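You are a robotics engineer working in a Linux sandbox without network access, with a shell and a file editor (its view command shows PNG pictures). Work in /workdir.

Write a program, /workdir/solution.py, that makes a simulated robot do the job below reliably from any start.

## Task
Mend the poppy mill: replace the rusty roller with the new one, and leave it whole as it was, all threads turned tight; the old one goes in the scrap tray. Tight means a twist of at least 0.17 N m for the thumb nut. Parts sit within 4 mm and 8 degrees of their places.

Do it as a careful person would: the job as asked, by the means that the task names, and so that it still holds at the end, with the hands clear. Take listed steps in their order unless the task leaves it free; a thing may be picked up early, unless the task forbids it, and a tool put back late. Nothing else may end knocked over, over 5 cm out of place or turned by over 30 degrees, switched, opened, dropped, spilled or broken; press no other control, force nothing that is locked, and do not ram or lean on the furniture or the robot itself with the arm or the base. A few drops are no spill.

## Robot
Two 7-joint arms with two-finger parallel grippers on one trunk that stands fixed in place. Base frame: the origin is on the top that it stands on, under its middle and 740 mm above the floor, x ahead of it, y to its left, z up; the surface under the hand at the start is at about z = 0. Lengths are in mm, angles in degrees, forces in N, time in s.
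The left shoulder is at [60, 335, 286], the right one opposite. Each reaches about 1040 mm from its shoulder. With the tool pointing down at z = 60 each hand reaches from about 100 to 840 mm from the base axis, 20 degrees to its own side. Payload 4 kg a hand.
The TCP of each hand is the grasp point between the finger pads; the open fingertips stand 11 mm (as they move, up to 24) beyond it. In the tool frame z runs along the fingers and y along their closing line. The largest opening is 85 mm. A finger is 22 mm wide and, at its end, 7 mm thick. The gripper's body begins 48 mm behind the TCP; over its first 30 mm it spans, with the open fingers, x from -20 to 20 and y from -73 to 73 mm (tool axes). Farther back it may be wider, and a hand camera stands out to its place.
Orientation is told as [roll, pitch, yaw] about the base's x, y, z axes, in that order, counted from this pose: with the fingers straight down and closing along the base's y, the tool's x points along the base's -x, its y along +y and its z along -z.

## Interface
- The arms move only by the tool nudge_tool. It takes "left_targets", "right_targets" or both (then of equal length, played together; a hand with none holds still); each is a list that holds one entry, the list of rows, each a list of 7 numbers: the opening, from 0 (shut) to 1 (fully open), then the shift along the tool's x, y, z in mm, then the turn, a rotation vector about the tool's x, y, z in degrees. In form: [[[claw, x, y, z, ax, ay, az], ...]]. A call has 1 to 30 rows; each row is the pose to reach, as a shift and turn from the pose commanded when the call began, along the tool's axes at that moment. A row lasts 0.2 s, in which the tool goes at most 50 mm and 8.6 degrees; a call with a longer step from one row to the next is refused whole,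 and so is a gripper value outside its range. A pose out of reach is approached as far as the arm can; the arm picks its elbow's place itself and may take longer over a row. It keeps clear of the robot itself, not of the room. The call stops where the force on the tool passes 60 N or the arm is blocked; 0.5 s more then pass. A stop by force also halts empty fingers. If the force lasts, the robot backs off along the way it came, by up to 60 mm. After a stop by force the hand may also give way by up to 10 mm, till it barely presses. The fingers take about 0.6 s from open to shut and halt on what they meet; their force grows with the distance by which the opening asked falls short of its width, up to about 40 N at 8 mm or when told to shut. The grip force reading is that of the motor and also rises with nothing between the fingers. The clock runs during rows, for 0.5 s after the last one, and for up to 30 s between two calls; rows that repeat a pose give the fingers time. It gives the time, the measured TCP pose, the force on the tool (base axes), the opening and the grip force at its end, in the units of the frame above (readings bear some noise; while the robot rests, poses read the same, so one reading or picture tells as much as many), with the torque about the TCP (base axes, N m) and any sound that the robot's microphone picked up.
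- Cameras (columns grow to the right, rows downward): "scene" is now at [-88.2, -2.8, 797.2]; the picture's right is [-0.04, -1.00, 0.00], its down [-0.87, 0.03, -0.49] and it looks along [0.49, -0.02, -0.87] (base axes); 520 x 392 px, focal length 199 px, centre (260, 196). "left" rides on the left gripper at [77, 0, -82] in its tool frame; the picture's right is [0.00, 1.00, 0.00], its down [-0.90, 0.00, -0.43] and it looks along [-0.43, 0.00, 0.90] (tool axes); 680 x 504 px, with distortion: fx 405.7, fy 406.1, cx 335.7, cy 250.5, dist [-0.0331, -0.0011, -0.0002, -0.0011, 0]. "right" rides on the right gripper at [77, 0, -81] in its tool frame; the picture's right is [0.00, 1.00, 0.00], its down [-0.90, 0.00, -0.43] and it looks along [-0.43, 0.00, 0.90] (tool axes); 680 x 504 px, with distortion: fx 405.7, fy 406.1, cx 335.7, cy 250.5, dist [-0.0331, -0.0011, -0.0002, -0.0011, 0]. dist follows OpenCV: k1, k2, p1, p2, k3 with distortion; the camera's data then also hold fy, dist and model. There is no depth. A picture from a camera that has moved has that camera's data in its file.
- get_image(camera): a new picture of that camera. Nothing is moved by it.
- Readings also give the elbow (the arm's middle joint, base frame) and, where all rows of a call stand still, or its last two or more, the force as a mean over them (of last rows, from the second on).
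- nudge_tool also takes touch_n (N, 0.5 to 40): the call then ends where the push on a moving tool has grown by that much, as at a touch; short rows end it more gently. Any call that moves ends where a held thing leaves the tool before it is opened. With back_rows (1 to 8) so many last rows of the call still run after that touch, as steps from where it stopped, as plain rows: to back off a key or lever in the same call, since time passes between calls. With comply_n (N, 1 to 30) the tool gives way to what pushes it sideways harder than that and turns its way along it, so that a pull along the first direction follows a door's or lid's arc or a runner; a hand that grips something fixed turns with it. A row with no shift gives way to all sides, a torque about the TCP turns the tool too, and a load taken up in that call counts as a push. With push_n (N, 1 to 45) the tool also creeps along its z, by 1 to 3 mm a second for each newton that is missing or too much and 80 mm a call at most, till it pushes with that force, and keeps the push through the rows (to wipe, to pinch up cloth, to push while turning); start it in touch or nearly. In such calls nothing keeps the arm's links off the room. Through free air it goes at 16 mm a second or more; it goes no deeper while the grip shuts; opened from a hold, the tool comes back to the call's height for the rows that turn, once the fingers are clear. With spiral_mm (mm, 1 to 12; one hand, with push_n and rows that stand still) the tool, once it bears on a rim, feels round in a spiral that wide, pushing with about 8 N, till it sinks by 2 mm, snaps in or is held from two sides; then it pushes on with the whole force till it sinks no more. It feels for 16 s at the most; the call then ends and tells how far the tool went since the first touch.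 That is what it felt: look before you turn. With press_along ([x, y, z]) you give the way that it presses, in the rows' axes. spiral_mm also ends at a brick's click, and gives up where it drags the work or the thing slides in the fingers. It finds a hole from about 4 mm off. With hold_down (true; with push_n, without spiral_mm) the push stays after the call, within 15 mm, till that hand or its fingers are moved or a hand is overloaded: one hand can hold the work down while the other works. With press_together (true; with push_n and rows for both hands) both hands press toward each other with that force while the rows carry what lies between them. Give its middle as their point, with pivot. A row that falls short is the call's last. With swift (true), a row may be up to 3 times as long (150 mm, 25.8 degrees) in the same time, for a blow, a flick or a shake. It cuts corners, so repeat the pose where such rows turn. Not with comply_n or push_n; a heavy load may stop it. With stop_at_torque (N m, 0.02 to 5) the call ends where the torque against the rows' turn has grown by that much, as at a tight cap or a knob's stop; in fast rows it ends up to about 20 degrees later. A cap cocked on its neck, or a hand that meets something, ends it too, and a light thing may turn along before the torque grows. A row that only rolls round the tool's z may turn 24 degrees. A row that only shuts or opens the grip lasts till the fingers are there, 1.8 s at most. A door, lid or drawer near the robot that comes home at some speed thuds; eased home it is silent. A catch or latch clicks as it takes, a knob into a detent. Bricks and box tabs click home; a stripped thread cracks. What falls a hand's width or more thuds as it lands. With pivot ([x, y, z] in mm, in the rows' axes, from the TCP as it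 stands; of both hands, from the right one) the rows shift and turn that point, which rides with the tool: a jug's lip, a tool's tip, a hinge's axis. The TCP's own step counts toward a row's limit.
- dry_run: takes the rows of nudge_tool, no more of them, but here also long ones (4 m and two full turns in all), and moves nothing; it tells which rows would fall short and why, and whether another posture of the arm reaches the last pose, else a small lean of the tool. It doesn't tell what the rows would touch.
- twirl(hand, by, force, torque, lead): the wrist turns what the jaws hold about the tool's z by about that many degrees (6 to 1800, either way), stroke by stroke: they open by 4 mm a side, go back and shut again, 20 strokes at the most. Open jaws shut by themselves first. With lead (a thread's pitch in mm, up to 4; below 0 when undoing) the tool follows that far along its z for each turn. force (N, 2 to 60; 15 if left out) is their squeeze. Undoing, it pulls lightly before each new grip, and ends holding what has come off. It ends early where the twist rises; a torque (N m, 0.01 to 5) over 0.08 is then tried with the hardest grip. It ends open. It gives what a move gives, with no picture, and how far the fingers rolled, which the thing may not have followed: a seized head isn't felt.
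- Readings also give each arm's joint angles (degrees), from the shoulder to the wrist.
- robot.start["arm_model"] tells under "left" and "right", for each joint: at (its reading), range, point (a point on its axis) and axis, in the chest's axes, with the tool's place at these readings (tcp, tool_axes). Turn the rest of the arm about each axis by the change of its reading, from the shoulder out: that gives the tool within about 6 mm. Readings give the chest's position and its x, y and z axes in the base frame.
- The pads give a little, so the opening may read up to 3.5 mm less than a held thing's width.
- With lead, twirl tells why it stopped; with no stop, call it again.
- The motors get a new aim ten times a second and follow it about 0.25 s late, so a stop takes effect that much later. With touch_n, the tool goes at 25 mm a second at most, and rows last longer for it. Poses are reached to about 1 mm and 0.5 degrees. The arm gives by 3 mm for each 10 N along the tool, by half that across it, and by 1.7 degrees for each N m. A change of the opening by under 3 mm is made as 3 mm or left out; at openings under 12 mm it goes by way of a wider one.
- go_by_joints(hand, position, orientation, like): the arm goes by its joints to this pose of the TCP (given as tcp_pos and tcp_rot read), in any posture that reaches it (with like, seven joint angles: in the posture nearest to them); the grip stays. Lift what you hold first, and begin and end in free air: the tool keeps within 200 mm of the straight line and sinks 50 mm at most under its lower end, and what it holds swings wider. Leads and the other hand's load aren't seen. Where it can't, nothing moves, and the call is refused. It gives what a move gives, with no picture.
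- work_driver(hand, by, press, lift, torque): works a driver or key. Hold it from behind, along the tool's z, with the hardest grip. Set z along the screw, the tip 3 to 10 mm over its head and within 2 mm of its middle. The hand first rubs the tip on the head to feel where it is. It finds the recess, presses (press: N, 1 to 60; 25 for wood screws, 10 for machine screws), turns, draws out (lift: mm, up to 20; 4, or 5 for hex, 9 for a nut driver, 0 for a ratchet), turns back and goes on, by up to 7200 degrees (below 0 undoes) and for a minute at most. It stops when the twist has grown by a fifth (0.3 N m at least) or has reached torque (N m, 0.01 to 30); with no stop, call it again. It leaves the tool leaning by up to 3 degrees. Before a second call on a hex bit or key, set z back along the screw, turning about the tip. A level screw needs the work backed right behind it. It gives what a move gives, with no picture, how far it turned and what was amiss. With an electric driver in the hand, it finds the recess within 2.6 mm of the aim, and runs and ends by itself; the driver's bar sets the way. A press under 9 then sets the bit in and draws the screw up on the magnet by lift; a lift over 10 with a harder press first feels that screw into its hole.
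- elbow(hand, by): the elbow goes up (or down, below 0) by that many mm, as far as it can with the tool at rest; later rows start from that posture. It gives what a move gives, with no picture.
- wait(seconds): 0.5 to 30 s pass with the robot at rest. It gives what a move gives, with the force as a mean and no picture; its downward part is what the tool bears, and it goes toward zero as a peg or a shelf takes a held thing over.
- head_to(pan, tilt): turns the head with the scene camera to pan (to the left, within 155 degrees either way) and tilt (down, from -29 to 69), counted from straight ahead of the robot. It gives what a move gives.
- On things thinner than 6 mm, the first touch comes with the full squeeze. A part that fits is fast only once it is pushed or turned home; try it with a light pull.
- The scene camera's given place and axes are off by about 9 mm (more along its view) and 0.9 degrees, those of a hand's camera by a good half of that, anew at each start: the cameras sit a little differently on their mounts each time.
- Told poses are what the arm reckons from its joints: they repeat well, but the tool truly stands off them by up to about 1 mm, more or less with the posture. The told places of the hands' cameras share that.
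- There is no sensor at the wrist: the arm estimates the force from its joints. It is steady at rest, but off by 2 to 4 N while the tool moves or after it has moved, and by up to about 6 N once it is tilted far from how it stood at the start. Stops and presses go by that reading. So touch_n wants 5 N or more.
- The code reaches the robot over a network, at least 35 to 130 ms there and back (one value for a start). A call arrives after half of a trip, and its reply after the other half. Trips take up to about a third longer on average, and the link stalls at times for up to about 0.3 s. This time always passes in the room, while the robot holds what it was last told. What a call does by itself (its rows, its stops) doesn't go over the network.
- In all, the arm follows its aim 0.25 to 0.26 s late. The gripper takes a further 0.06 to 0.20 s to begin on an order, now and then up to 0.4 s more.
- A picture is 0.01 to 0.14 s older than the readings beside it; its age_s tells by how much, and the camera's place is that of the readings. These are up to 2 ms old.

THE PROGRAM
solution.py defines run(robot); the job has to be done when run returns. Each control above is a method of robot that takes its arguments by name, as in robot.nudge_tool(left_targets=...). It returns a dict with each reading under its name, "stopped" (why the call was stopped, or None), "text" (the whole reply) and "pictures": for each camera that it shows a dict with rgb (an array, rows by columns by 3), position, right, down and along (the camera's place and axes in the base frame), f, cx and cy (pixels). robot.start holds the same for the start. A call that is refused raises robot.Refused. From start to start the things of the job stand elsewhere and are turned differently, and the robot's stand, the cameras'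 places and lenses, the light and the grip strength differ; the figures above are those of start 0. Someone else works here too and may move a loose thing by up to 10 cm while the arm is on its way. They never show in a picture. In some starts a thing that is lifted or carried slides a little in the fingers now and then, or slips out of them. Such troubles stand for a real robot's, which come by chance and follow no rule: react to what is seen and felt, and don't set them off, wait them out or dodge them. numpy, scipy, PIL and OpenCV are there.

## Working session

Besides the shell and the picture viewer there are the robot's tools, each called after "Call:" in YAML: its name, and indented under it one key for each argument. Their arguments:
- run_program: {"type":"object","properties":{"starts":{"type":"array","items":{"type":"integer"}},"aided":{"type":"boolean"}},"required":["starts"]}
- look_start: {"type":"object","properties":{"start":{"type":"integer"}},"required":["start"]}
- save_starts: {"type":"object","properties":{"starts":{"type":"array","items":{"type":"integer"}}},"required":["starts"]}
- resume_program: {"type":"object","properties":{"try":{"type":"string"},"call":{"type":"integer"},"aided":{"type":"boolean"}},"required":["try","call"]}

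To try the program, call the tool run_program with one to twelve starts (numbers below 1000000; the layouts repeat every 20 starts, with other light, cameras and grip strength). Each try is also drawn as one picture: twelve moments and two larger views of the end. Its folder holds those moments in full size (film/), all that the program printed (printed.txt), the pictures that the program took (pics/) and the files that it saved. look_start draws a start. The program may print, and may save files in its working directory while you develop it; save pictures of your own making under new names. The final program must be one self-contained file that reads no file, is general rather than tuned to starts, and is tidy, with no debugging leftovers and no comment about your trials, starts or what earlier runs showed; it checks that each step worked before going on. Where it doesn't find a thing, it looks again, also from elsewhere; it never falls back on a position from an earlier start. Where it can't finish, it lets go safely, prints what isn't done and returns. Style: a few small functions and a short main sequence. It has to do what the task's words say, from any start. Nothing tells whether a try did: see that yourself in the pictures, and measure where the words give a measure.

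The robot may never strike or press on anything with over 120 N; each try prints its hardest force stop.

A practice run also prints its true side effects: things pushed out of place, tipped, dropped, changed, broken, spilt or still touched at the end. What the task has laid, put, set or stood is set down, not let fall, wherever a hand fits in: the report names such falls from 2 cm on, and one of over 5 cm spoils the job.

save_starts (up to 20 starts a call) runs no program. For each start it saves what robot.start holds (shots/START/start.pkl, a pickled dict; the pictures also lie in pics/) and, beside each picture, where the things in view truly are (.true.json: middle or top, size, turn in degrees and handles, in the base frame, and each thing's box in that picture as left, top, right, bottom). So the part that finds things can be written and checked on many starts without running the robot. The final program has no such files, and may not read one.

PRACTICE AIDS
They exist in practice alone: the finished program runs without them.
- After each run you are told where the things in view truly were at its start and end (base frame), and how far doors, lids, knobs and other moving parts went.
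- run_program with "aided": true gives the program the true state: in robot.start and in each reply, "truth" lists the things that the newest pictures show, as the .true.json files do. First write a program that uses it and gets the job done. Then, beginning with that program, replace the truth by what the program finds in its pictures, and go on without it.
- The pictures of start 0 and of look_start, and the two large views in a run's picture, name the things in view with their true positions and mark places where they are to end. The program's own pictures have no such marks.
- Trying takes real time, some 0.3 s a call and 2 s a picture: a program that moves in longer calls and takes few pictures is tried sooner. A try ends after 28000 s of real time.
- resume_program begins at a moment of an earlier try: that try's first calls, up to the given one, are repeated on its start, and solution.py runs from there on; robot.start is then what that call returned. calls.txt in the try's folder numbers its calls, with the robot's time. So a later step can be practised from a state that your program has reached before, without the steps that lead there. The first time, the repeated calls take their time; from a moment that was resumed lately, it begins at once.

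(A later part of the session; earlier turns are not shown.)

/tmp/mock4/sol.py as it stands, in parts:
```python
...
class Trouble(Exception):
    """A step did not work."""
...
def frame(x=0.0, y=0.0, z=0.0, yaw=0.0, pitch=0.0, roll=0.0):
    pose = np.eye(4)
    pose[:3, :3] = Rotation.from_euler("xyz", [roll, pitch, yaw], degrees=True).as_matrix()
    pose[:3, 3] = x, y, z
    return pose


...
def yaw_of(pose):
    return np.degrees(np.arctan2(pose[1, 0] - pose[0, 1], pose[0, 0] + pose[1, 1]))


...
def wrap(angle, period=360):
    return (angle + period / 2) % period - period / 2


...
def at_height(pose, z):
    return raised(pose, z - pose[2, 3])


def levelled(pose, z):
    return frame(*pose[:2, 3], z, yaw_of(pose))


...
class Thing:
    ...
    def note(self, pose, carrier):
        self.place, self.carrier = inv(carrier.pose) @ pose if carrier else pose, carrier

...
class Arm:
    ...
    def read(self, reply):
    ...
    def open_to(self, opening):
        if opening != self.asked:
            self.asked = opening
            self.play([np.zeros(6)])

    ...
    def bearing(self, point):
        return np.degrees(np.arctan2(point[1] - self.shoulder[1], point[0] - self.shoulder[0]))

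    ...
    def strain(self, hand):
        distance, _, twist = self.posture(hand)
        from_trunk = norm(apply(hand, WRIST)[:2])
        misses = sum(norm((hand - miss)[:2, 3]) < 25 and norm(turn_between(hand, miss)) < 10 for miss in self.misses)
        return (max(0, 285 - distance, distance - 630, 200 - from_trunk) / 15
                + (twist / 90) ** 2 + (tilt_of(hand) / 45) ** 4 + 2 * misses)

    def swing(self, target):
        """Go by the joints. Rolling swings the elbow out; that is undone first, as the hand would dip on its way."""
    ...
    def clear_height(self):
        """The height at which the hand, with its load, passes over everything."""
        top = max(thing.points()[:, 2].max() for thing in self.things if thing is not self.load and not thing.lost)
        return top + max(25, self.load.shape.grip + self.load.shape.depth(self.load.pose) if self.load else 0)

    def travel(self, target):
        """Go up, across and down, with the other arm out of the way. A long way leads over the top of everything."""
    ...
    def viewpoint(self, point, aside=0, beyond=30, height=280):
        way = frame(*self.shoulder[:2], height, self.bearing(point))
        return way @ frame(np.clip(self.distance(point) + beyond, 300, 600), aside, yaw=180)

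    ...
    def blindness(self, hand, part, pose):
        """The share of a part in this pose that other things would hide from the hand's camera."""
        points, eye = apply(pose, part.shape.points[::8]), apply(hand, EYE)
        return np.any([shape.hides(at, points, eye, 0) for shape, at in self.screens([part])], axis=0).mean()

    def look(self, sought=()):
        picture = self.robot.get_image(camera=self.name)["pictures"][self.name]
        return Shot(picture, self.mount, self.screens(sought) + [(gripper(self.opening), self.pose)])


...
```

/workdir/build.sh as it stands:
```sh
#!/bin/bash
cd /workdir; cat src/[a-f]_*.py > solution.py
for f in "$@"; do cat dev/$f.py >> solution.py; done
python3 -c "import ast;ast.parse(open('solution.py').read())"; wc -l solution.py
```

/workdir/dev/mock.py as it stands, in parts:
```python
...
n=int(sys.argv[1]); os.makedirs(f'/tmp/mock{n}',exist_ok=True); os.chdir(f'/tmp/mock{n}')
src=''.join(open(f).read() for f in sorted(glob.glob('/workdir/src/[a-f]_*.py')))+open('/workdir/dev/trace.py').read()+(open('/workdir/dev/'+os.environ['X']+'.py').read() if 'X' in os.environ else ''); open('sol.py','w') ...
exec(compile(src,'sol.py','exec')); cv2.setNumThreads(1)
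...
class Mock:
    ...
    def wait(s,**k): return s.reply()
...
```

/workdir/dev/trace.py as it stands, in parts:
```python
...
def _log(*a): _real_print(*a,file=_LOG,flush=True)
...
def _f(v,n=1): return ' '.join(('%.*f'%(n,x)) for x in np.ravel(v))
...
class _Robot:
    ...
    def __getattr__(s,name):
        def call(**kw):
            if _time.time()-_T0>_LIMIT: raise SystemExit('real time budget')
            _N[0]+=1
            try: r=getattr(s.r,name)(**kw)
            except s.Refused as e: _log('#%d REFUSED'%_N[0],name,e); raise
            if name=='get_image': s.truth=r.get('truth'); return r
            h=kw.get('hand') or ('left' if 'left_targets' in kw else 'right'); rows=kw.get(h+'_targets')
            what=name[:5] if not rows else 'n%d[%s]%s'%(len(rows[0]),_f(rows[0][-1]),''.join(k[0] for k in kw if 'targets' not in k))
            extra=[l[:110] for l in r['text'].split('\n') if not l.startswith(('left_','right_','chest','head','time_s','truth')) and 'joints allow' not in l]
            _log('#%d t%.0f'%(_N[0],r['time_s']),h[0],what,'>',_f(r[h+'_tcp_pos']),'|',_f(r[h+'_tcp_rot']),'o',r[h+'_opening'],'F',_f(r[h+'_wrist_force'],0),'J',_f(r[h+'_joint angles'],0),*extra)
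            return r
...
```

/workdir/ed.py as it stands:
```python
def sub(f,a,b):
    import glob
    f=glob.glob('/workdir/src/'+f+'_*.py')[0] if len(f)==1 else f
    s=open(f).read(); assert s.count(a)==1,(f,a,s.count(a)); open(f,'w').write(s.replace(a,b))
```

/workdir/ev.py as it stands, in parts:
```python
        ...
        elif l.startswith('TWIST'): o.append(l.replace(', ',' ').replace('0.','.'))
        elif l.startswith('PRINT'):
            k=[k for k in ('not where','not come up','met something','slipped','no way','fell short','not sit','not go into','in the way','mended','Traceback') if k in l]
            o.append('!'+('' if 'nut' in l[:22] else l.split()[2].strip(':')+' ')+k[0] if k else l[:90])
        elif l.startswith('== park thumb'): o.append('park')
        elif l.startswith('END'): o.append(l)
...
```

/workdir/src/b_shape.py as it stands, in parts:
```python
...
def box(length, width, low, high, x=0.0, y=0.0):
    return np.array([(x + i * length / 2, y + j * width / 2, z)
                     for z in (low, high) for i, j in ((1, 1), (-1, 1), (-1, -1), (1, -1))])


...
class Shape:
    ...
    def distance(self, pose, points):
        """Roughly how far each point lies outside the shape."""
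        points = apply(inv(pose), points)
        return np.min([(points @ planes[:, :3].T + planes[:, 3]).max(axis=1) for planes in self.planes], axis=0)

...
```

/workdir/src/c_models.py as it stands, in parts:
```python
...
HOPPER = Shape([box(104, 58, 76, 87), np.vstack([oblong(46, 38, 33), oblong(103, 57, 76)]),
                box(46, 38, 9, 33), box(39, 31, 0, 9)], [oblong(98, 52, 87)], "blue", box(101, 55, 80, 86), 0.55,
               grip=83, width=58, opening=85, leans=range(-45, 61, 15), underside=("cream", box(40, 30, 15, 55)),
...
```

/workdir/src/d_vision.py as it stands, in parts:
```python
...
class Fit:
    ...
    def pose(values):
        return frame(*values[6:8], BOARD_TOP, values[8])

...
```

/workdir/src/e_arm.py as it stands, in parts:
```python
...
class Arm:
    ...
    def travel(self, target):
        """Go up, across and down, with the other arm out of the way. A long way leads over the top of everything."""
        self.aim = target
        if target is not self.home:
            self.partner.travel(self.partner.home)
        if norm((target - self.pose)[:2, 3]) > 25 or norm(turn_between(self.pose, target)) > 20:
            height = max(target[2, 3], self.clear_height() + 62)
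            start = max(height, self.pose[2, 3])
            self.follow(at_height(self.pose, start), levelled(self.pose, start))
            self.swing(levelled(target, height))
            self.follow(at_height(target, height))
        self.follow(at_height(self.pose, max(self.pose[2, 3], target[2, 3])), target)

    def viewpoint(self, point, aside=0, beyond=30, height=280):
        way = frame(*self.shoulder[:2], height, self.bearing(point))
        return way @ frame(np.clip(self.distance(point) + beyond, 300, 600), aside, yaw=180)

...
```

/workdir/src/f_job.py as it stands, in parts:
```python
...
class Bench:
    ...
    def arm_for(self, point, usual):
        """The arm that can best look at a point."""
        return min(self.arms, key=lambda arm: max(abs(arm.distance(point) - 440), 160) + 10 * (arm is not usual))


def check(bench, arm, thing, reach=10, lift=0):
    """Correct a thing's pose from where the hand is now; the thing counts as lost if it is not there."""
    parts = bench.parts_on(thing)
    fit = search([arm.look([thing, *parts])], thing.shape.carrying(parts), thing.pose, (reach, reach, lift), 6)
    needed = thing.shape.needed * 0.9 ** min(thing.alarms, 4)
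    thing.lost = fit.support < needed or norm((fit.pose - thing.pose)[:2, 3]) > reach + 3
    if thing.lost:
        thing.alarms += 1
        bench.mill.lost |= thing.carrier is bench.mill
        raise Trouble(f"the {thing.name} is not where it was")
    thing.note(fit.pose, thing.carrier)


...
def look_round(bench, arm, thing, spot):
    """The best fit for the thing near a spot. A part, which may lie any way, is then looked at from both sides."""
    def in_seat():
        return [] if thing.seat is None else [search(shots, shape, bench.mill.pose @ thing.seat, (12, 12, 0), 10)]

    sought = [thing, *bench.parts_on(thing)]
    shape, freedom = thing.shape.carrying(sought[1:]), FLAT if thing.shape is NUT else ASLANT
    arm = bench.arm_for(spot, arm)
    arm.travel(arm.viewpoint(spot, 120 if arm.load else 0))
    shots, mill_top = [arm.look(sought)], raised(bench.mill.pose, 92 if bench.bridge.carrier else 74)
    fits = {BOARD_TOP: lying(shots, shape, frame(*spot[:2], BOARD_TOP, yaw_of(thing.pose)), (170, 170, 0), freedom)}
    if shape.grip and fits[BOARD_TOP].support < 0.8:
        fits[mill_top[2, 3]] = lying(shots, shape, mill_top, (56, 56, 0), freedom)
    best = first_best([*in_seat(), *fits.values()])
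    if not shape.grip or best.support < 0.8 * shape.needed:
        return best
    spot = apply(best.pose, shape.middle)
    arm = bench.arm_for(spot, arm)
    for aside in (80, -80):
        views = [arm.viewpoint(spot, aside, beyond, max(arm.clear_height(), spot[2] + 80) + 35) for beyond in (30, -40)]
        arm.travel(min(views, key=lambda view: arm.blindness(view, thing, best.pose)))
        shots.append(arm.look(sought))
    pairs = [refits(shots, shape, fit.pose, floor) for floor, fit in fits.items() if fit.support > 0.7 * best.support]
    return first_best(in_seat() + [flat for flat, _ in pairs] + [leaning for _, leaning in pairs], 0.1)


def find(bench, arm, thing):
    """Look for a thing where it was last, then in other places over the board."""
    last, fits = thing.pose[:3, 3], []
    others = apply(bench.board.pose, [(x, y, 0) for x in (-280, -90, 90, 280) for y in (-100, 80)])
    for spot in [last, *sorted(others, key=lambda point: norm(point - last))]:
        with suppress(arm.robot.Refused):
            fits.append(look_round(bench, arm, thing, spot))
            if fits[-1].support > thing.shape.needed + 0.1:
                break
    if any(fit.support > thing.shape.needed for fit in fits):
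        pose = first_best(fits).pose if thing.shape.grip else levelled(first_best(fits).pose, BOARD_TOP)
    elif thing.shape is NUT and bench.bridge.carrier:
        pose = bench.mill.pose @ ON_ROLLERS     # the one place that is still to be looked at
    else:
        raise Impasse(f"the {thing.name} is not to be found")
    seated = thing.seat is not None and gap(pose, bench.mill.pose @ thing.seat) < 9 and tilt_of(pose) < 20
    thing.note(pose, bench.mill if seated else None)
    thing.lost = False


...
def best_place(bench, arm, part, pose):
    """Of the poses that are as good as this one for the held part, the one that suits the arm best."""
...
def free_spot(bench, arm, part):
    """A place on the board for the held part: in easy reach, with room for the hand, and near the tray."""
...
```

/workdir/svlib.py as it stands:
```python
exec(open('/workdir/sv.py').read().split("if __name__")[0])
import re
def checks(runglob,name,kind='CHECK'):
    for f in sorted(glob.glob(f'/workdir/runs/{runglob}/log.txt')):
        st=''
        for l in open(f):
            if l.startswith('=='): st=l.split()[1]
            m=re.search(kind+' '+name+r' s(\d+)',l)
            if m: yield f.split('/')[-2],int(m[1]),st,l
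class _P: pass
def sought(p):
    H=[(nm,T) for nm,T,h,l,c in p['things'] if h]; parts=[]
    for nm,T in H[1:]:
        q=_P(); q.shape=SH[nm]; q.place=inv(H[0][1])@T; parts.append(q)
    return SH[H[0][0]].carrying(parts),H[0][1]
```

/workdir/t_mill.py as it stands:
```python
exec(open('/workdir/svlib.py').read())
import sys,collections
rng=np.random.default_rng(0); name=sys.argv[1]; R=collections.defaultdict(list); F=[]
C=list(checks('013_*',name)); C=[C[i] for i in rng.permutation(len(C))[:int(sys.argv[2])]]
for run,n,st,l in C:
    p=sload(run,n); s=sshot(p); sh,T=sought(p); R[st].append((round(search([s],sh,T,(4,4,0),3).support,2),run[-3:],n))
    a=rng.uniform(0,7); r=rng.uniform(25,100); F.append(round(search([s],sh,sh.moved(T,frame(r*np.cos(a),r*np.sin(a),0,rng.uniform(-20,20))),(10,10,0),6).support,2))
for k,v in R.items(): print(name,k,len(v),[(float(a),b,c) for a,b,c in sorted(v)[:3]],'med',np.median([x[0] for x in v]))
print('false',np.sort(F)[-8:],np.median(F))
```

```bash
cd /workdir; python3 - <<'E'
from ed import sub
sub('c','box(101, 55, 80, 86), 0.55,','box(101, 55, 80, 86), 0.52,')
sub('e','''            self.swing(levelled(target, height))
''','''            if abs(self.bearing(target[:2, 3]) - self.bearing(self.pose[:2, 3])) > 90:
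                self.swing(self.viewpoint((target + self.pose)[:2, 3] / 2, 0, 100, height))
            self.swing(levelled(target, height))
''')
sub('e','beyond, 300, 600)','beyond, 260, 600)')
sub('f','max(abs(arm.distance(point) - 440), 160)','max(abs(arm.distance(point) - 385), 165)')
sub('f','''        arm.travel(min(views, key=lambda view: arm.blindness(view, thing, best.pose)))
        shots.append(arm.look(sought))
''','''        with suppress(arm.robot.Refused):
            arm.travel(min(views, key=lambda view: arm.strain(view) + 6 * arm.blindness(view, thing, best.pose)))
            shots.append(arm.look(sought))
''')
sub('f','for x in (-280, -90, 90, 280) for y in (-100, 80)]','for x in (-340, -115, 115, 340) for y in (-110, 20, 150)]')
sub('f','0.9 ** min(thing.alarms, 4)','0.9 ** min(1 + thing.alarms, 4)')
s=open('dev/trace.py').read().replace("REFUSED'%_N[0],name,e)","REFUSED'%_N[0],name,e,_f(kw.get('position',0),0),_f(kw.get('orientation',0),0))"); open('dev/trace.py','w').write(s)
E
(python3 t_mill.py "thumb nut" 80; python3 t_mill.py bridge 50) & (python3 t_mill.py "rusty roller" 30; python3 t_mill.py "new roller" 40; python3 t_mill.py hopper 50) > /tmp/o1; wait; cat /tmp/o1
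```

```text
thumb nut pick 37 [(0.67, '331', 22), (0.7, '338', 26), (0.71, '219', 22)] med 0.81
thumb nut screw_down 27 [(0.7, '336', 57), (0.71, '338', 70), (0.72, '323', 72)] med 0.79
thumb nut park 7 [(0.8, '338', 23), (0.85, '219', 23), (0.85, '323', 23)] med 0.91
thumb nut install 9 [(0.55, '325', 64), (0.65, '336', 53), (0.68, '336', 62)] med 0.72
false [0.16 0.18 0.18 0.19 0.19 0.2  0.21 0.21] 0.045
bridge pick 31 [(0.72, '336', 45), (0.75, '331', 29), (0.75, '331', 45)] med 0.87
bridge install 11 [(0.64, '325', 49), (0.77, '331', 46), (0.79, '333', 46)] med 0.82
bridge park 8 [(0.72, '336', 32), (0.78, '323', 31), (0.8, '325', 34)] med 0.815
false [0.29 0.3  0.31 0.33 0.38 0.42 0.44 0.48] 0.14500000000000002
rusty roller pick 16 [(0.43, '336', 36), (0.49, '333', 35), (0.53, '338', 40)] med 0.71
rusty roller scrap 8 [(0.19, '334', 37), (0.41, '325', 40), (0.44, '333', 37)] med 0.59
false [0.08 0.08 0.09 0.1  0.12 0.13 0.17 0.25] 0.04
new roller install 16 [(0.62, '219', 43), (0.64, '334', 40), (0.66, '331', 40)] med 0.76
new roller pick 16 [(0.48, '325', 41), (0.48, '334', 39), (0.63, '325', 42)] med 0.705
false [0.19 0.21 0.22 0.22 0.23 0.23 0.25 0.33] 0.065
hopper pick 33 [(0.73, '331', 18), (0.8, '325', 72), (0.85, '333', 69)] med 0.97
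hopper park 9 [(0.98, '338', 19), (0.99, '333', 19), (1.0, '219', 19)] med 1.0
hopper install 8 [(0.75, '334', 70), (0.81, '331', 70), (0.85, '219', 75)] med 0.885
false [0.35 0.36 0.37 0.39 0.41 0.46 0.47 0.5 ] 0.13
```

```bash
cd /workdir; cat > dev/rol.py <<'E'


# ================= dev: bridge and roller drop tests =================
_rng=np.random.default_rng(int(_time.time()*1000)%100000); _LIMIT=2900; _done=set()
def _dropping(fn):
    def g(bench,arm,part):
        key=(fn.__name__,part.name)
        if key in (('park','bridge'),('scrap','rusty roller'),('install','new roller'),('install','bridge')) and key not in _done:
            _done.add(key); a=part.pose
            b=free_spot(bench,arm,part) if key[0]=='park' else best_place(bench,arm,part,bench.tray.pose@frame(z=21,yaw=90)) if key[0]=='scrap' else best_place(bench,arm,part,bench.mill.pose@part.seat)
            top=arm.clear_height()+62; k=_rng.choice([float(key[0]=='install'),_rng.uniform(0,1),_rng.uniform(0,1)**2 if key[0]!='install' else 1-_rng.uniform(0,1)**2]); A,B=a@inv(part.place),b@inv(part.place)
            if k in (0,1): H=B if k else A; H=frame(*_rng.normal(0,1.5,2))@at_height(H,_rng.uniform(H[2,3]+20,top))
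            else: H=frame(*((1-k)*A+k*B)[:2,3],top-_rng.uniform(0,20),yaw_of(A)+k*wrap(yaw_of(B)-yaw_of(A)))
            arm.travel(H@frame(pitch=_rng.normal(0,2),roll=_rng.normal(0,1))); _log('K',k)
            part.note(part.pose,None); part.lost=True; arm.open_to(part.shape.opening); arm.robot.wait(seconds=1); _log('DROPPED',part.name,'rt%d'%(_time.time()-_T0)); raise Trouble('dev drop')
        return fn(bench,arm,part)
    g.__name__=fn.__name__; return g
park,scrap,install=map(_dropping,(park,scrap,install)); _to_do=to_do
def to_do(bench): return [] if bench.bridge.done is install else _to_do(bench)
def print(*a): _log('PRINT',*a)
E
X=rol timeout 400 python3 dev/mock.py 13 | tail -3 & timeout 400 python3 dev/mock.py 17 5 | tail; wait;  grep -hv "^#\|CHECK\|== pick" /tmp/mock13/log.txt | cut -c1-170 | tail -24
```

```text
13 END [('bridge', '0 -0 68 0'), ('hopper', '318 44 0 -26'), ('mb nut', '181 -123 12 65'), ('mb nut', '162 43 12 65'), ('roller', '0 -17 62 90')] rusty 0 0 21 90
On the way to park the thumb nut: it did not come up with the hand
On the way to park the bridge: it slipped out of the fingers
On the way to install the thumb nut: it slipped out of the fingers
On the way to install the thumb nut: it slipped out of the fingers
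The mill is mended, and the rusty roller is in the scrap tray.
17 END [('bridge', '0 -0 68 -0'), ('hopper', '0 -0 83 -0'), ('mb nut', '41 -0 104 59'), ('mb nut', '-41 0 104 59'), ('roller', '0 -18 62 90')] rusty 0 0 21 90
DROPPED bridge rt36
PRINT On the way to park the bridge: dev drop
   FIND bridge s33 1:26/4 1:82/8 69 63 85 r85/5 41 at 251.8 137.8 88.0 -65.0 4.7 -1.5 moved 5.1 1.7 -61.7 -0.0 ERR 0.0 0.0 -0.0 tilt4/4 cpu8.2
== park bridge rt46
K 0.8587185932207194
FALL rusty roller 142.3757573177278
DROPPED rusty roller rt49
PRINT On the way to scrap the rusty roller: dev drop
   FIND rusty roller s44 1:76/6 1:16/3 16 51 72 r72/2 05 at 302.8 -92.3 34.7 -177.4 1.8 0.2 moved -1.3 -0.8 -142.7 -0.1 ERR 0.0 -0.1 -0.3 tilt1/10 cpu5.9
== scrap rusty roller rt56
K 0.1256828155309826
FALL roller 148.18486863568288
DROPPED new roller rt57
PRINT On the way to install the new roller: dev drop
   FIND new roller s53 1:83/1 03 85 85 r85/1 00 at 367.0 330.7 30.9 -16.8 0.0 0.0 moved -1.8 -1.3 -148.3 0.3 ERR 0.1 -0.0 -0.2 tilt0/0 cpu5.0
== install new roller rt63
K 1.0
FALL bearing bridge 28.471847938830933
DROPPED bridge rt66
PRINT On the way to install the bridge: dev drop
   FIND bridge s64 1:30/22 1:85/7 71 79 89 r89/3 39 at 249.1 137.6 88.0 -65.0 3.0 -1.2 moved 1.6 0.4 -28.4 0.0 ERR 0.0 0.1 -0.0 tilt3/3 cpu7.7
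== install bridge rt76
PRINT The mill is mended, and the rusty roller is in the scrap tray.
END rt78 cpu77
```

```bash
cd /workdir; ./build.sh trace rol; cp -r src src_015
```

```text
1220 solution.py
```

Call:
run_program:
  starts: [424,426,428,430,432,433,434,435,436,437,439,449]
  aided: true

```text
start 424: the program ran to its end; ended at 653 s after 310 calls; force stops 0; side effects: none; picture: runs/015_start424/film.png
truly, at the start (base frame, mm): poppy mill stand middle [376.0, -76.0, 66.0], turned -100.0 degrees; crank roller middle [389.0, -101.0, 64.0], turned -100.0 degrees; roller middle [365.0, 290.0, 31.0], turned -138.0 degrees; bearing bridge middle [376.0, -76.0, 94.0], turned -100.0 degrees; poppy hopper middle [376.0, -76.0, 141.0], turned -100.0 degrees; thumb nut middle [383.0, -36.0, 114.0], turned -100.0 degrees; thumb nut middle [368.0, -116.0, 114.0], turned -100.0 degrees; rusty roller middle [358.0, -73.0, 76.0], turned -100.0 degrees; scrap tray top [354.0, -296.0, 18.0], turned -90.0 degrees; scrap tray middle [354.0, -296.0, 25.0], turned -90.0 degrees; poppy mill board middle [354.0, -31.0, 17.0], turned -90.0 degrees; poppy mill leaflet middle [635.0, 0.0, 133.0], turned -90.0 degrees
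truly, at the end (base frame, mm): poppy mill stand middle [376.0, -76.0, 66.0], turned -100.0 degrees; crank roller middle [390.0, -101.0, 64.0], turned -100.0 degrees; roller middle [367.0, 288.0, 31.0], turned -138.0 degrees; bearing bridge middle [325.0, -24.0, 39.0], turned -115.0 degrees; poppy hopper middle [466.0, -299.0, 58.0], turned -91.0 degrees; thumb nut middle [407.0, 83.0, 23.0], turned -51.0 degrees; thumb nut middle [247.0, 24.0, 23.0], turned -51.0 degrees; rusty roller middle [358.0, -73.0, 76.0], turned -100.0 degrees; scrap tray top [355.0, -296.0, 18.0], turned -90.0 degrees; scrap tray middle [355.0, -296.0, 25.0], turned -90.0 degrees

start 426: the program ran to its end; ended at 1197 s after 670 calls; force stops 0; side effects: none; picture: runs/015_start426/film.png
truly, at the start (base frame, mm): poppy mill stand middle [277.0, -53.0, 66.0], turned -108.0 degrees; crank roller middle [287.0, -80.0, 64.0], turned -108.0 degrees; roller middle [321.0, 251.0, 31.0], turned 170.0 degrees; bearing bridge middle [277.0, -53.0, 94.0], turned -108.0 degrees; poppy hopper middle [277.0, -53.0, 141.0], turned -108.0 degrees; thumb nut middle [265.0, -92.0, 114.0], turned -108.0 degrees; rusty roller middle [260.0, -47.0, 76.0], turned -108.0 degrees; scrap tray top [331.0, -344.0, 18.0], turned -91.0 degrees; poppy mill leaflet middle [624.0, -83.0, 133.0], turned -89.0 degrees; scrap tray middle [331.0, -344.0, 25.0], turned -91.0 degrees; poppy mill board middle [334.0, -79.0, 17.0], turned -91.0 degrees
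truly, at the end (base frame, mm): poppy mill stand middle [273.0, -67.0, 66.0], turned -108.0 degrees; crank roller middle [282.0, -93.0, 64.0], turned -108.0 degrees; roller middle [256.0, -62.0, 76.0], turned 72.0 degrees; bearing bridge middle [274.0, -66.0, 94.0], turned -109.0 degrees; poppy hopper middle [443.0, -351.0, 58.0], turned 89.0 degrees; thumb nut middle [446.0, -189.0, 23.0], turned -104.0 degrees; thumb nut middle [389.0, -213.0, 23.0], turned -99.0 degrees; rusty roller middle [336.0, -345.0, 35.0], turned -91.0 degrees; scrap tray top [332.0, -345.0, 18.0], turned -91.0 degrees; scrap tray middle [332.0, -345.0, 25.0], turned -91.0 degrees

start 428: the program ran to its end; ended at 1181 s after 582 calls; force stops 0; side effects: none; picture: runs/015_start428/film.png
truly, at the start (base frame, mm): poppy mill stand middle [346.0, -15.0, 66.0], turned -106.0 degrees; crank roller middle [357.0, -41.0, 64.0], turned -106.0 degrees; roller middle [382.0, 283.0, 31.0], turned 73.0 degrees; bearing bridge middle [346.0, -15.0, 94.0], turned -106.0 degrees; poppy hopper middle [346.0, -15.0, 141.0], turned -106.0 degrees; thumb nut middle [357.0, 25.0, 114.0], turned -106.0 degrees; thumb nut middle [335.0, -54.0, 114.0], turned -106.0 degrees; rusty roller middle [329.0, -10.0, 76.0], turned -106.0 degrees; scrap tray top [314.0, -261.0, 18.0], turned -92.0 degrees; scrap tray middle [314.0, -261.0, 25.0], turned -92.0 degrees; poppy mill leaflet middle [624.0, -55.0, 133.0], turned -89.0 degrees; poppy mill board middle [325.0, 4.0, 17.0], turned -92.0 degrees
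truly, at the end (base frame, mm): poppy mill stand middle [347.0, -16.0, 66.0], turned -105.0 degrees; crank roller middle [358.0, -42.0, 64.0], turned -105.0 degrees; roller middle [341.0, 62.0, 67.0], turned 73.0 degrees; bearing bridge middle [447.0, 203.0, 26.0], turned -93.0 degrees; poppy hopper middle [425.0, -248.0, 58.0], turned -93.0 degrees; thumb nut middle [382.0, 143.0, 23.0], turned -76.0 degrees; thumb nut middle [221.0, 73.0, 23.0], turned -70.0 degrees; rusty roller middle [323.0, -261.0, 35.0], turned -93.0 degrees; scrap tray top [314.0, -261.0, 18.0], turned -92.0 degrees; scrap tray middle [314.0, -261.0, 25.0], turned -92.0 degrees

start 430: the program ran to its end; ended at 858 s after 402 calls; force stops 0; side effects: none; picture: runs/015_start430/film.png
truly, at the start (base frame, mm): poppy mill stand middle [397.0, -30.0, 66.0], turned -63.0 degrees; crank roller middle [423.0, -42.0, 64.0], turned -63.0 degrees; roller middle [429.0, 136.0, 31.0], turned -170.0 degrees; bearing bridge middle [397.0, -30.0, 94.0], turned -63.0 degrees; poppy hopper middle [397.0, -30.0, 141.0], turned -63.0 degrees; thumb nut middle [378.0, 7.0, 114.0], turned -63.0 degrees; thumb nut middle [415.0, -66.0, 114.0], turned -63.0 degrees; rusty roller middle [381.0, -38.0, 76.0], turned -63.0 degrees; scrap tray top [313.0, -351.0, 18.0], turned -94.0 degrees; poppy mill board middle [331.0, -86.0, 17.0], turned -94.0 degrees; scrap tray middle [313.0, -351.0, 25.0], turned -94.0 degrees
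truly, at the end (base frame, mm): poppy mill stand middle [398.0, -31.0, 66.0], turned -63.0 degrees; crank roller middle [423.0, -43.0, 64.0], turned -63.0 degrees; roller middle [430.0, 133.0, 31.0], turned -170.0 degrees; bearing bridge middle [311.0, -68.0, 26.0], turned -56.0 degrees; poppy hopper middle [425.0, -340.0, 58.0], turned -94.0 degrees; thumb nut middle [424.0, -200.0, 23.0], turned -57.0 degrees; thumb nut middle [325.0, -192.0, 23.0], turned -48.0 degrees; rusty roller middle [382.0, -39.0, 76.0], turned -63.0 degrees; scrap tray top [313.0, -351.0, 18.0], turned -94.0 degrees; scrap tray middle [313.0, -351.0, 25.0], turned -94.0 degrees

start 432: the program ran to its end; ended at 722 s after 321 calls; force stops 0; side effects: none; picture: runs/015_start432/film.png
truly, at the start (base frame, mm): poppy mill stand middle [275.0, -22.0, 66.0], turned -44.0 degrees; crank roller middle [303.0, -25.0, 64.0], turned -44.0 degrees; roller middle [350.0, 319.0, 31.0], turned 110.0 degrees; bearing bridge middle [275.0, -22.0, 94.0], turned -44.0 degrees; poppy hopper middle [275.0, -22.0, 141.0], turned -44.0 degrees; thumb nut middle [245.0, 6.0, 114.0], turned -44.0 degrees; thumb nut middle [304.0, -51.0, 114.0], turned -44.0 degrees; rusty roller middle [263.0, -35.0, 76.0], turned -44.0 degrees; scrap tray top [310.0, -215.0, 18.0], turned -90.0 degrees; poppy mill leaflet middle [585.0, 50.0, 133.0], turned -90.0 degrees; poppy mill board middle [310.0, 50.0, 17.0], turned -90.0 degrees; scrap tray middle [310.0, -215.0, 25.0], turned -90.0 degrees
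truly, at the end (base frame, mm): poppy mill stand middle [275.0, -23.0, 66.0], turned -44.0 degrees; crank roller middle [304.0, -26.0, 64.0], turned -44.0 degrees; roller middle [348.0, 318.0, 31.0], turned 110.0 degrees; bearing bridge middle [341.0, 57.0, 39.0], turned -54.0 degrees; poppy hopper middle [421.0, -187.0, 58.0], turned -90.0 degrees; thumb nut middle [372.0, 83.0, 23.0], turned -15.0 degrees; thumb nut middle [423.0, 43.0, 23.0], turned -12.0 degrees; rusty roller middle [263.0, -36.0, 76.0], turned -44.0 degrees; scrap tray top [310.0, -215.0, 18.0], turned -90.0 degrees

start 433: the program ran to its end; ended at 1128 s after 541 calls; force stops 0; side effects: none; picture: runs/015_start433/film.png
truly, at the start (base frame, mm): poppy mill stand middle [252.0, 135.0, 66.0], turned -65.0 degrees; crank roller middle [278.0, 122.0, 64.0], turned -65.0 degrees; roller middle [386.0, 360.0, 31.0], turned -113.0 degrees; bearing bridge middle [252.0, 135.0, 94.0], turned -65.0 degrees; poppy hopper middle [252.0, 135.0, 141.0], turned -65.0 degrees; rusty roller middle [236.0, 127.0, 76.0], turned -65.0 degrees; scrap tray top [315.0, -128.0, 18.0], turned -91.0 degrees; poppy mill leaflet middle [623.0, 92.0, 133.0], turned -87.0 degrees; scrap tray middle [315.0, -128.0, 25.0], turned -91.0 degrees; poppy mill board middle [321.0, 137.0, 17.0], turned -91.0 degrees
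truly, at the end (base frame, mm): poppy mill stand middle [252.0, 135.0, 66.0], turned -65.0 degrees; crank roller middle [278.0, 122.0, 64.0], turned -65.0 degrees; roller middle [384.0, 361.0, 31.0], turned -113.0 degrees; bearing bridge middle [425.0, 206.0, 26.0], turned -92.0 degrees; poppy hopper middle [427.0, -93.0, 58.0], turned -92.0 degrees; thumb nut middle [432.0, 97.0, 23.0], turned -45.0 degrees; thumb nut middle [216.0, -78.0, 23.0], turned -43.0 degrees; rusty roller middle [236.0, 127.0, 76.0], turned -65.0 degrees; scrap tray top [316.0, -128.0, 18.0], turned -91.0 degrees

start 434: the program ran to its end; ended at 1000 s after 513 calls; force stops 0; side effects: none; picture: runs/015_start434/film.png
truly, at the start (base frame, mm): poppy mill stand middle [365.0, -59.0, 66.0], turned -59.0 degrees; crank roller middle [392.0, -69.0, 64.0], turned -59.0 degrees; roller middle [337.0, 202.0, 33.0], turned -93.0 degrees; bearing bridge middle [365.0, -59.0, 94.0], turned -59.0 degrees; poppy hopper middle [365.0, -59.0, 141.0], turned -59.0 degrees; thumb nut middle [344.0, -24.0, 114.0], turned -59.0 degrees; thumb nut middle [386.0, -94.0, 114.0], turned -59.0 degrees; rusty roller middle [350.0, -68.0, 76.0], turned -59.0 degrees; scrap tray top [310.0, -297.0, 18.0], turned -93.0 degrees; scrap tray middle [310.0, -297.0, 25.0], turned -93.0 degrees; poppy mill leaflet middle [635.0, -50.0, 133.0], turned -90.0 degrees; poppy mill board middle [324.0, -32.0, 17.0], turned -93.0 degrees
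truly, at the end (base frame, mm): poppy mill stand middle [365.0, -60.0, 66.0], turned -59.0 degrees; crank roller middle [392.0, -70.0, 64.0], turned -59.0 degrees; roller middle [337.0, 202.0, 33.0], turned -93.0 degrees; bearing bridge middle [447.0, 144.0, 26.0], turned -93.0 degrees; poppy hopper middle [423.0, -286.0, 58.0], turned -94.0 degrees; thumb nut middle [227.0, 45.0, 23.0], turned -20.0 degrees; thumb nut middle [215.0, -84.0, 23.0], turned -16.0 degrees; rusty roller middle [350.0, -69.0, 76.0], turned -59.0 degrees; scrap tray top [310.0, -297.0, 18.0], turned -93.0 degrees; scrap tray middle [310.0, -297.0, 25.0], turned -93.0 degrees

start 435: the program ran to its end; ended at 983 s after 513 calls; force stops 0; side effects: none; picture: runs/015_start435/film.png
truly, at the start (base frame, mm): poppy mill stand middle [267.0, 42.0, 66.0], turned -107.0 degrees; crank roller middle [277.0, 16.0, 64.0], turned -107.0 degrees; roller middle [371.0, 332.0, 31.0], turned -72.0 degrees; bearing bridge middle [267.0, 42.0, 94.0], turned -107.0 degrees; poppy hopper middle [267.0, 42.0, 141.0], turned -107.0 degrees; thumb nut middle [279.0, 81.0, 114.0], turned -107.0 degrees; rusty roller middle [250.0, 48.0, 76.0], turned -107.0 degrees; scrap tray top [310.0, -215.0, 18.0], turned -90.0 degrees; poppy mill leaflet middle [585.0, 50.0, 133.0], turned -90.0 degrees; poppy mill board middle [310.0, 50.0, 17.0], turned -90.0 degrees; scrap tray middle [310.0, -215.0, 25.0], turned -90.0 degrees
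truly, at the end (base frame, mm): poppy mill stand middle [268.0, 41.0, 66.0], turned -107.0 degrees; crank roller middle [278.0, 14.0, 64.0], turned -107.0 degrees; roller middle [251.0, 45.0, 76.0], turned -107.0 degrees; bearing bridge middle [247.0, -8.0, 91.0], turned -100.0 degrees; poppy hopper middle [422.0, -179.0, 58.0], turned -91.0 degrees; rusty roller middle [314.0, -215.0, 35.0], turned 90.0 degrees; scrap tray top [310.0, -215.0, 18.0], turned -90.0 degrees

start 436: the program ran to its end; ended at 780 s after 426 calls; force stops 0; side effects: mill rusty was dropped, not set down; picture: runs/015_start436/film.png
truly, at the start (base frame, mm): poppy mill stand middle [266.0, -103.0, 66.0], turned -109.0 degrees; crank roller middle [276.0, -131.0, 64.0], turned -109.0 degrees; roller middle [370.0, 189.0, 31.0], turned -103.0 degrees; bearing bridge middle [266.0, -103.0, 94.0], turned -109.0 degrees; poppy hopper middle [266.0, -103.0, 141.0], turned -109.0 degrees; rusty roller middle [249.0, -98.0, 76.0], turned -109.0 degrees; scrap tray top [330.0, -326.0, 18.0], turned -88.0 degrees; scrap tray middle [330.0, -326.0, 25.0], turned -88.0 degrees; poppy mill leaflet middle [634.0, -57.0, 133.0], turned -89.0 degrees; poppy mill board middle [321.0, -61.0, 17.0], turned -88.0 degrees
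truly, at the end (base frame, mm): poppy mill stand middle [267.0, -103.0, 66.0], turned -109.0 degrees; crank roller middle [276.0, -130.0, 64.0], turned -109.0 degrees; roller middle [250.0, -98.0, 76.0], turned -109.0 degrees; bearing bridge middle [267.0, -104.0, 94.0], turned -110.0 degrees; poppy hopper middle [441.0, -306.0, 58.0], turned -88.0 degrees; thumb nut middle [436.0, -117.0, 23.0], turned -106.0 degrees; thumb nut middle [398.0, -168.0, 23.0], turned -101.0 degrees; rusty roller middle [339.0, -326.0, 35.0], turned -88.0 degrees; scrap tray top [330.0, -326.0, 18.0], turned -88.0 degrees; scrap tray middle [330.0, -326.0, 25.0], turned -88.0 degrees

start 437: the program ran to its end; ended at 685 s after 304 calls; force stops 0; side effects: none; picture: runs/015_start437/film.png
truly, at the start (base frame, mm): poppy mill stand middle [329.0, -165.0, 66.0], turned -59.0 degrees; crank roller middle [356.0, -175.0, 64.0], turned -59.0 degrees; roller middle [421.0, 155.0, 31.0], turned -77.0 degrees; bearing bridge middle [329.0, -165.0, 94.0], turned -59.0 degrees; poppy hopper middle [329.0, -165.0, 141.0], turned -59.0 degrees; thumb nut middle [308.0, -130.0, 114.0], turned -59.0 degrees; thumb nut middle [351.0, -200.0, 114.0], turned -59.0 degrees; rusty roller middle [314.0, -174.0, 76.0], turned -59.0 degrees; scrap tray top [343.0, -356.0, 18.0], turned -90.0 degrees; scrap tray middle [343.0, -356.0, 25.0], turned -90.0 degrees; poppy mill leaflet middle [635.0, -100.0, 133.0], turned -90.0 degrees; poppy mill board middle [341.0, -91.0, 17.0], turned -90.0 degrees
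truly, at the end (base frame, mm): poppy mill stand middle [329.0, -166.0, 66.0], turned -59.0 degrees; crank roller middle [356.0, -176.0, 64.0], turned -60.0 degrees; roller middle [418.0, 154.0, 31.0], turned -77.0 degrees; bearing bridge middle [298.0, -116.0, 77.0], turned -56.0 degrees; poppy hopper middle [455.0, -338.0, 58.0], turned 89.0 degrees; thumb nut middle [424.0, -29.0, 23.0], turned -40.0 degrees; thumb nut middle [455.0, -89.0, 23.0], turned -29.0 degrees; rusty roller middle [313.0, -176.0, 76.0], turned -59.0 degrees; scrap tray top [344.0, -356.0, 18.0], turned -90.0 degrees; scrap tray middle [344.0, -356.0, 25.0], turned -90.0 degrees

start 439: the program ran to its end; ended at 518 s after 249 calls; force stops 1, the hardest at 71 N; side effects: none; picture: runs/015_start439/film.png
truly, at the start (base frame, mm): poppy mill stand middle [398.0, 48.0, 66.0], turned -54.0 degrees; crank roller middle [426.0, 40.0, 64.0], turned -54.0 degrees; roller middle [382.0, 233.0, 31.0], turned 79.0 degrees; bearing bridge middle [398.0, 48.0, 94.0], turned -54.0 degrees; poppy hopper middle [398.0, 48.0, 141.0], turned -54.0 degrees; thumb nut middle [374.0, 82.0, 114.0], turned -54.0 degrees; thumb nut middle [422.0, 15.0, 114.0], turned -54.0 degrees; rusty roller middle [384.0, 38.0, 76.0], turned -54.0 degrees; scrap tray top [349.0, -261.0, 18.0], turned -88.0 degrees; scrap tray middle [349.0, -261.0, 25.0], turned -88.0 degrees; poppy mill board middle [339.0, 4.0, 17.0], turned -88.0 degrees; poppy mill leaflet middle [635.0, -3.0, 133.0], turned -89.0 degrees
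truly, at the end (base frame, mm): poppy mill stand middle [399.0, 48.0, 66.0], turned -54.0 degrees; crank roller middle [426.0, 40.0, 64.0], turned -54.0 degrees; roller middle [385.0, 232.0, 31.0], turned 79.0 degrees; bearing bridge middle [387.0, -51.0, 34.0], turned 0.0 degrees; poppy hopper middle [265.0, -85.0, 58.0], turned -89.0 degrees; thumb nut middle [449.0, -189.0, 23.0], turned -50.0 degrees; thumb nut middle [450.0, -260.0, 23.0], turned -72.0 degrees; rusty roller middle [384.0, 37.0, 76.0], turned -54.0 degrees; scrap tray top [349.0, -261.0, 18.0], turned -88.0 degrees; poppy mill board middle [339.0, 4.0, 17.0], turned -88.0 degrees; poppy mill leaflet middle [635.0, -3.0, 133.0], turned -89.0 degrees; scrap tray middle [349.0, -261.0, 25.0], turned -88.0 degrees

start 449: the program ran to its end; ended at 876 s after 447 calls; force stops 0; side effects: none; picture: runs/015_start449/film.png
truly, at the start (base frame, mm): poppy mill stand middle [342.0, -100.0, 66.0], turned -110.0 degrees; crank roller middle [351.0, -127.0, 64.0], turned -110.0 degrees; roller middle [313.0, 212.0, 31.0], turned -100.0 degrees; bearing bridge middle [342.0, -100.0, 94.0], turned -110.0 degrees; poppy hopper middle [342.0, -100.0, 141.0], turned -110.0 degrees; thumb nut middle [357.0, -62.0, 114.0], turned -110.0 degrees; thumb nut middle [328.0, -139.0, 114.0], turned -110.0 degrees; rusty roller middle [326.0, -94.0, 76.0], turned -110.0 degrees; scrap tray top [360.0, -315.0, 18.0], turned -90.0 degrees; poppy mill leaflet middle [635.0, -50.0, 133.0], turned -90.0 degrees; scrap tray middle [360.0, -315.0, 25.0], turned -90.0 degrees; poppy mill board middle [360.0, -50.0, 17.0], turned -90.0 degrees
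truly, at the end (base frame, mm): poppy mill stand middle [344.0, -102.0, 66.0], turned -110.0 degrees; crank roller middle [353.0, -128.0, 64.0], turned -110.0 degrees; roller middle [327.0, -96.0, 76.0], turned -110.0 degrees; bearing bridge middle [337.0, -98.0, 111.0], turned -110.0 degrees; poppy hopper middle [471.0, -307.0, 58.0], turned -90.0 degrees; thumb nut middle [462.0, 22.0, 23.0], turned -106.0 degrees; thumb nut middle [473.0, -166.0, 23.0], turned -93.0 degrees; rusty roller middle [357.0, -318.0, 35.0], turned -90.0 degrees; scrap tray top [360.0, -317.0, 18.0], turned -90.0 degrees; scrap tray middle [360.0, -317.0, 25.0], turned -90.0 degrees
```

```bash
cd /workdir; sed -i "s/elif l.startswith('PRINT'):/elif l.startswith('K '): o.append(l[:5])\n        elif 'dev drop' in l: pass\n        elif l.startswith('PRINT'):/; s/elif l.startswith('== park thumb'): o.append('park')/elif l.startswith('== install'): o.append('inst')/; s/l.split()\[2\].strip(':')+' '/l.split(':')[0].split()[-1]+' '/" ev.py; python3 ev.py 015 | sed 's/bridge/b/g; s/ roller//g; s/DROP; //g; s/F tray[^;]*; //' | cut -c1-700
```

```text
424 K 0.3; F b s61(339,4,165)e141 1/66; PRINT Stopped: the b is not to be found. Not done: park the b, scrap the rusty r; END rt1224 cpu126
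426 !nut not come up; F s25(262,-98,118)e2 0/0; !nut not come up; F s31(260,-106,118)e3 0/0; !nut not come up; F s37(258,-109,121)e2 0/0; !nut not come up; F s47(284,-31,118)e2 0/0; !nut not come up; F s53(283,-30,118)e2 0/0; !nut not come up; F s59(283,-30,118)e2 0/0; !nut not come up; F s65(286,-29,120)e1 1/0; !nut not come up; F s71(286,-30,120)e1 3/0; !nut not come up; F s77(286,-29,122)e1 2/0; !nut not come up; F s83(286,-29,123)e1 0/0; !nut not come up; F s89(285,-28,123)e1 0/0; K 0.0; F b s105(273,-66,101)e2 35/35; !roller met something; F rusty s114(255,-62,76)e1 10/11; K 0.3; F rusty s121(325,-225,31)e1 0/89; K 0.0; F new s130(319,240,31)e1 0/7; inst; K 0.1; F b s141(412,-82,14)e1 0
428 K 0.2; F b s33(438,100,-1)e15 0/180; !b not where; F b s39(445,142,0)e14 0/180; !b not where; F b s45(445,141,0)e14 0/180; !b not where; F b s51(447,201,0)e14 0/180; !b not where; F b s57(444,142,0)e14 0/180; !b not where; F b s63(444,142,-0)e14 0/180; K 0.7; F rusty s73(311,-208,37)e1 9/28; K 0.7; F new s114(339,63,179)e112 2/55; PRINT Stopped: the new is not to be found. Not done: install the new, instal; END rt2087 cpu161
430 K 0.2; F b s33(311,-68,0)e14 0/180; !b met something; F b s37(311,-68,0)e14 0/180; !b met something; F b s41(311,-69,0)e14 0/180; !b met something; F b s45(311,-69,0)e14 0/180; !b met something; F b s49(311,-68,0)e14 0/180; !b met something; F b s53(311,-69,0)e14 0/180; !b met something; F b s57(311,-69,0)e14 0/180; !b met something; F b s61(311,-69,0)e14 0/180; !b met something; F b s65(311,-69,0)e14 0/180; !b met something; F b s69(311,-68,0)e14 0/180; !b met something; F b s73(311,-68,1)e13 0/180; !b met something; PRINT Stopped: too many mishaps with the b. Not done: park the b, scrap the rust; END rt1441 cpu123
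432 K 0.3; F b s63(305,41,161)e140 3/66; PRINT Stopped: the b is not to be found. Not done: park the b, scrap the rusty r; END rt1352 cpu145
433 K 0.9; F b s33(468,166,0)e14 0/180; !b not where; F b s39(405,166,0)e14 0/180; !b not where; F b s45(425,206,-0)e14 0/180; !b not where; F b s51(406,169,-0)e14 0/180; !b not where; F b s57(425,208,-0)e14 0/180; !b not where; F b s61(358,240,-0)e14 0/180; !b not where; F b s67(406,168,-0)e14 1/180; !b not where; F b s73(426,207,0)e14 0/180; !b not where; F b s79(406,168,0)e14 1/180; !b not where; F b s85(426,207,-0)e14 0/180; !b not where; F b s91(404,169,-0)e14 0/180; !b not where; PRINT Stopped: too many mishaps with the b. Not done: park the b, scrap the rust; END rt1880 cpu120
434 K 0.1; F b s33(274,60,-0)e14 0/180; !b met something; F b s37(274,60,0)e14 0/180; !b met something; F b s41(274,60,0)e14 0/180; !b not where; F b s47(256,133,-0)e14 0/180; !b not where; F b s53(256,134,-0)e14 0/180; !b not where; F b s59(447,143,0)e14 0/180; !b not where; F b s65(256,134,0)e14 0/180; !b not where; F b s71(447,143,0)e14 0/180; !b not where; F b s77(256,133,-0)e14 0/180; !b not where; F b s83(448,140,0)e14 0/180; !b not where; F b s89(257,134,-0)e14 0/180; !b not where; PRINT Stopped: too many mishaps with the b. Not done: park the b, scrap the rust; END rt1699 cpu101
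435 !nut slipped; F s29(402,30,26)e1 0/0; K 0.1; F b s41(253,-2,81)e1 30/30; K 0.0; F rusty s51(251,46,76)e0 10/5; K 0.4; F new s62(306,191,34)e1 11/16; inst; K 0.8; F b s103(258,10,180)e103 2/24; PRINT Stopped: the b is not to be found. Not done: install the b, install the th; END rt1767 cpu184
436 K 0.8; F b s33(410,25,14)e1 0/0; K 0.9; F rusty s43(327,-318,34)e1 2/19; K 0.9; F new s52(251,-97,76)e1 9/11; inst; K 1.0; F b s67(268,-103,101)e1 35/35; inst; !b not where; inst; !tray. mended; END rt1387 cpu92
437 K 0.2; F b s63(310,-124,167)e103 2/82; PRINT Stopped: the b is not to be found. Not done: park the b, scrap the rusty r; END rt1331 cpu150
439 K 0.1; F b s33(387,-42,10)e14 18/161; !b fell short; PRINT On the way to park the b: stopped in row 2 (right hand): the force on the tool ; !b fell short; !b fell short; !b fell short; !b fell short; !b fell short; !b fell short; !b fell short; !b fell short; !b fell short; PRINT Stopped: too many mishaps with the b. Not done: park the b, scrap the rust; !withdraw fell short; END rt1027 cpu43
449 K 0.1; F b s33(362,-62,82)e1 30/31; K 0.4; F rusty s43(283,-238,31)e0 0/72; K 1.0; F new s52(326,-95,76)e0 10/34; inst; K 1.0; F b s92(341,-100,160)e61 2/35; PRINT Stopped: the b is not to be found. Not done: install the b, install the th; END rt1545 cpu150
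```

```bash
cd /workdir; python3 lv.py 015/426 'not come up' 24 0 | cut -c1-130; echo; python3 lv.py 015/439 'fell short' 5 9 | cut -c1-200
```

```text
#64 r c0.0 z35t > 441.7 -349.4 98.1 y89 o57.6 F 1 0 0 TOUCH
#65 r c1.0 z0 > 441.7 -349.4 98.1 y89 o85.3 F 1 0 0 
#66 r c1.0 z-50 > 441.5 -349.4 147.7 y89 o85.3 F 0 0 -1 
   CHECK hopper s19 99 at 442.2 -349.9 14 89 0 0 moved -1.6 -0.4 0 0 ERR 1.1 0.9 -0.3
== pick nut rt233
#68 r c1.0 z-62 > 442.1 -349.4 210.6 y89 o85.3 F 1 1 0 
#69 r go_by > 263.1 -92.8 210.3 y-138 o85.3 F 0 -1 0 J 41 8 -9 118 2 54 -9
#70 r c1.0 z28 > 263.5 -92.7 181.9 y-138 o85.3 F 1 0 0 
#71 r c0.4 z0 > 263.5 -92.7 181.9 y-138 o38.2 F 1 0 0 
   CHECK mill s20 79 at 275.9 -53.7 14 -107.7 0 0 moved -0.1 0 0 0 ERR 1.2 -0.2 -0.3
   CHECK nut s21 92 at 263.7 -92.4 117.5 -112.9 0 0 moved -0.4 0.1 0 -5.2 ERR 1.2 -0.6 0.5
#74 r c0.4 z19 r5 > 263.7 -92.8 162.2 y-143 o38.2 F 1 0 1 
#75 r c0.4 z30t > 263.7 -92.6 133.3 y-143 o38.2 F 1 0 0 
   CHECK nut s22 74 at 263.4 -92.4 117.5 -112.8 0 0 moved 0.1 -0.2 0 0.1 ERR 1.5 -0.6 0.5
#77 r c0.4 z1 > 263.8 -92.4 132.5 y-143 o38.2 F 1 0 0 
#78 r c0.4 z0 r102 > 263.5 -91.6 132.8 y115 o38.2 F 0 -1 0 
#79 r c0.4 z-4 > 263.8 -92.7 136.6 y115 o38.2 F 0 0 0 
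#80 r c0.0 z-1 r-230 > 263.3 -91.9 139.1 y-15 o24.1 F -2 -1 4 
#81 r c0.0 z-4 > 263.4 -91.9 139.1 y-15 o24.1 F 0 2 -6 
#82 r c0.4 z0 r230 > 264.1 -91.8 140.8 y115 o38.5 F 1 0 -2 
#83 r c0.4 z4 > 263.3 -93.4 137.1 y115 o38.5 F 1 0 -1 
#84 r c0.0 z-1 r-230 > 264.0 -92.3 140.0 y-15 o24.8 F 1 0 4 
#85 r c0.0 z-4 > 264.0 -92.3 140.0 y-15 o24.8 F 2 3 -8 
#86 r c0.0 z-28t > 263.7 -93.0 164.9 y-15 o0.0 F 1 -1 -1 the held thing left the tool; the commanded pose is now the measured one
PRINT On the way to park the nut: it did not come up with the hand

#215 r go_by > 387.1 -52.7 203.9 y-180 o72.0 F 2 -2 2 J 41 22 1 99 -0 59 -40
#216 r c0.8 z-0 > 386.7 -52.3 204.4 y-19,0,180 o72.0 F 1 -3 3 
#217 r c0.8 z107 > 386.2 -51.4 96.9 y-20,1,-179 o73.3 F -3 -3 15 
   CHECK bridge s34 89 at 386.8 -41.9 9.6 0 -0.3 18.6 moved -0.1 0.3 -0.1 -0.1 ERR 0.4 -0.5 -14.1
#219 r c0.8 z24 > 387.1 -38.3 89.8 y-21,2,-179 o81.3 F -8 16 47 
PRINT On the way to park the bridge: the right arm fell short
== pick bridge rt946
#220 r c0.8 z-7 > 386.7 -56.2 93.3 y-20,0,-180 o78.8 F -11 9 49 
   CHECK bridge s35 88 at 386.7 -42.2 9.6 -0.1 -0.3 18.6 moved -0.1 -0.3 0.1 -0.1 ERR 0.4 -0.2 -14.0
#222 r c0.8 z22 > 386.8 -57.6 91.0 y-21,1,-180 o77.3 F 1 -4 0 stops so far: 1, the hardest at 71 N the force on the tool passed its limit at 71 N (the readings are from after the
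PRINT On the way to park the bridge: stopped in row 2 (right hand): the force on the tool passed its limit at 71 N (the readings are from after the stop); the commanded p
== pick bridge rt954
#223 r c0.8 z-195 > 387.0 -53.2 300.0 y-20,1,-180 o72.0 F 0 -2 2 stops so far: 1, the hardest at 71 N
#224 r c0.8 z-2 > 387.2 -57.1 299.9 y-180 o72.0 F 1 -1 2 stops so far: 1, the hardest at 71 N
#225 r go_by > 319.9 -570.5 299.7 y140 o72.0 F 3 0 2 J -40 7 3 100 -0 73 4 stops so far: 1, the hardest at 71 N
```

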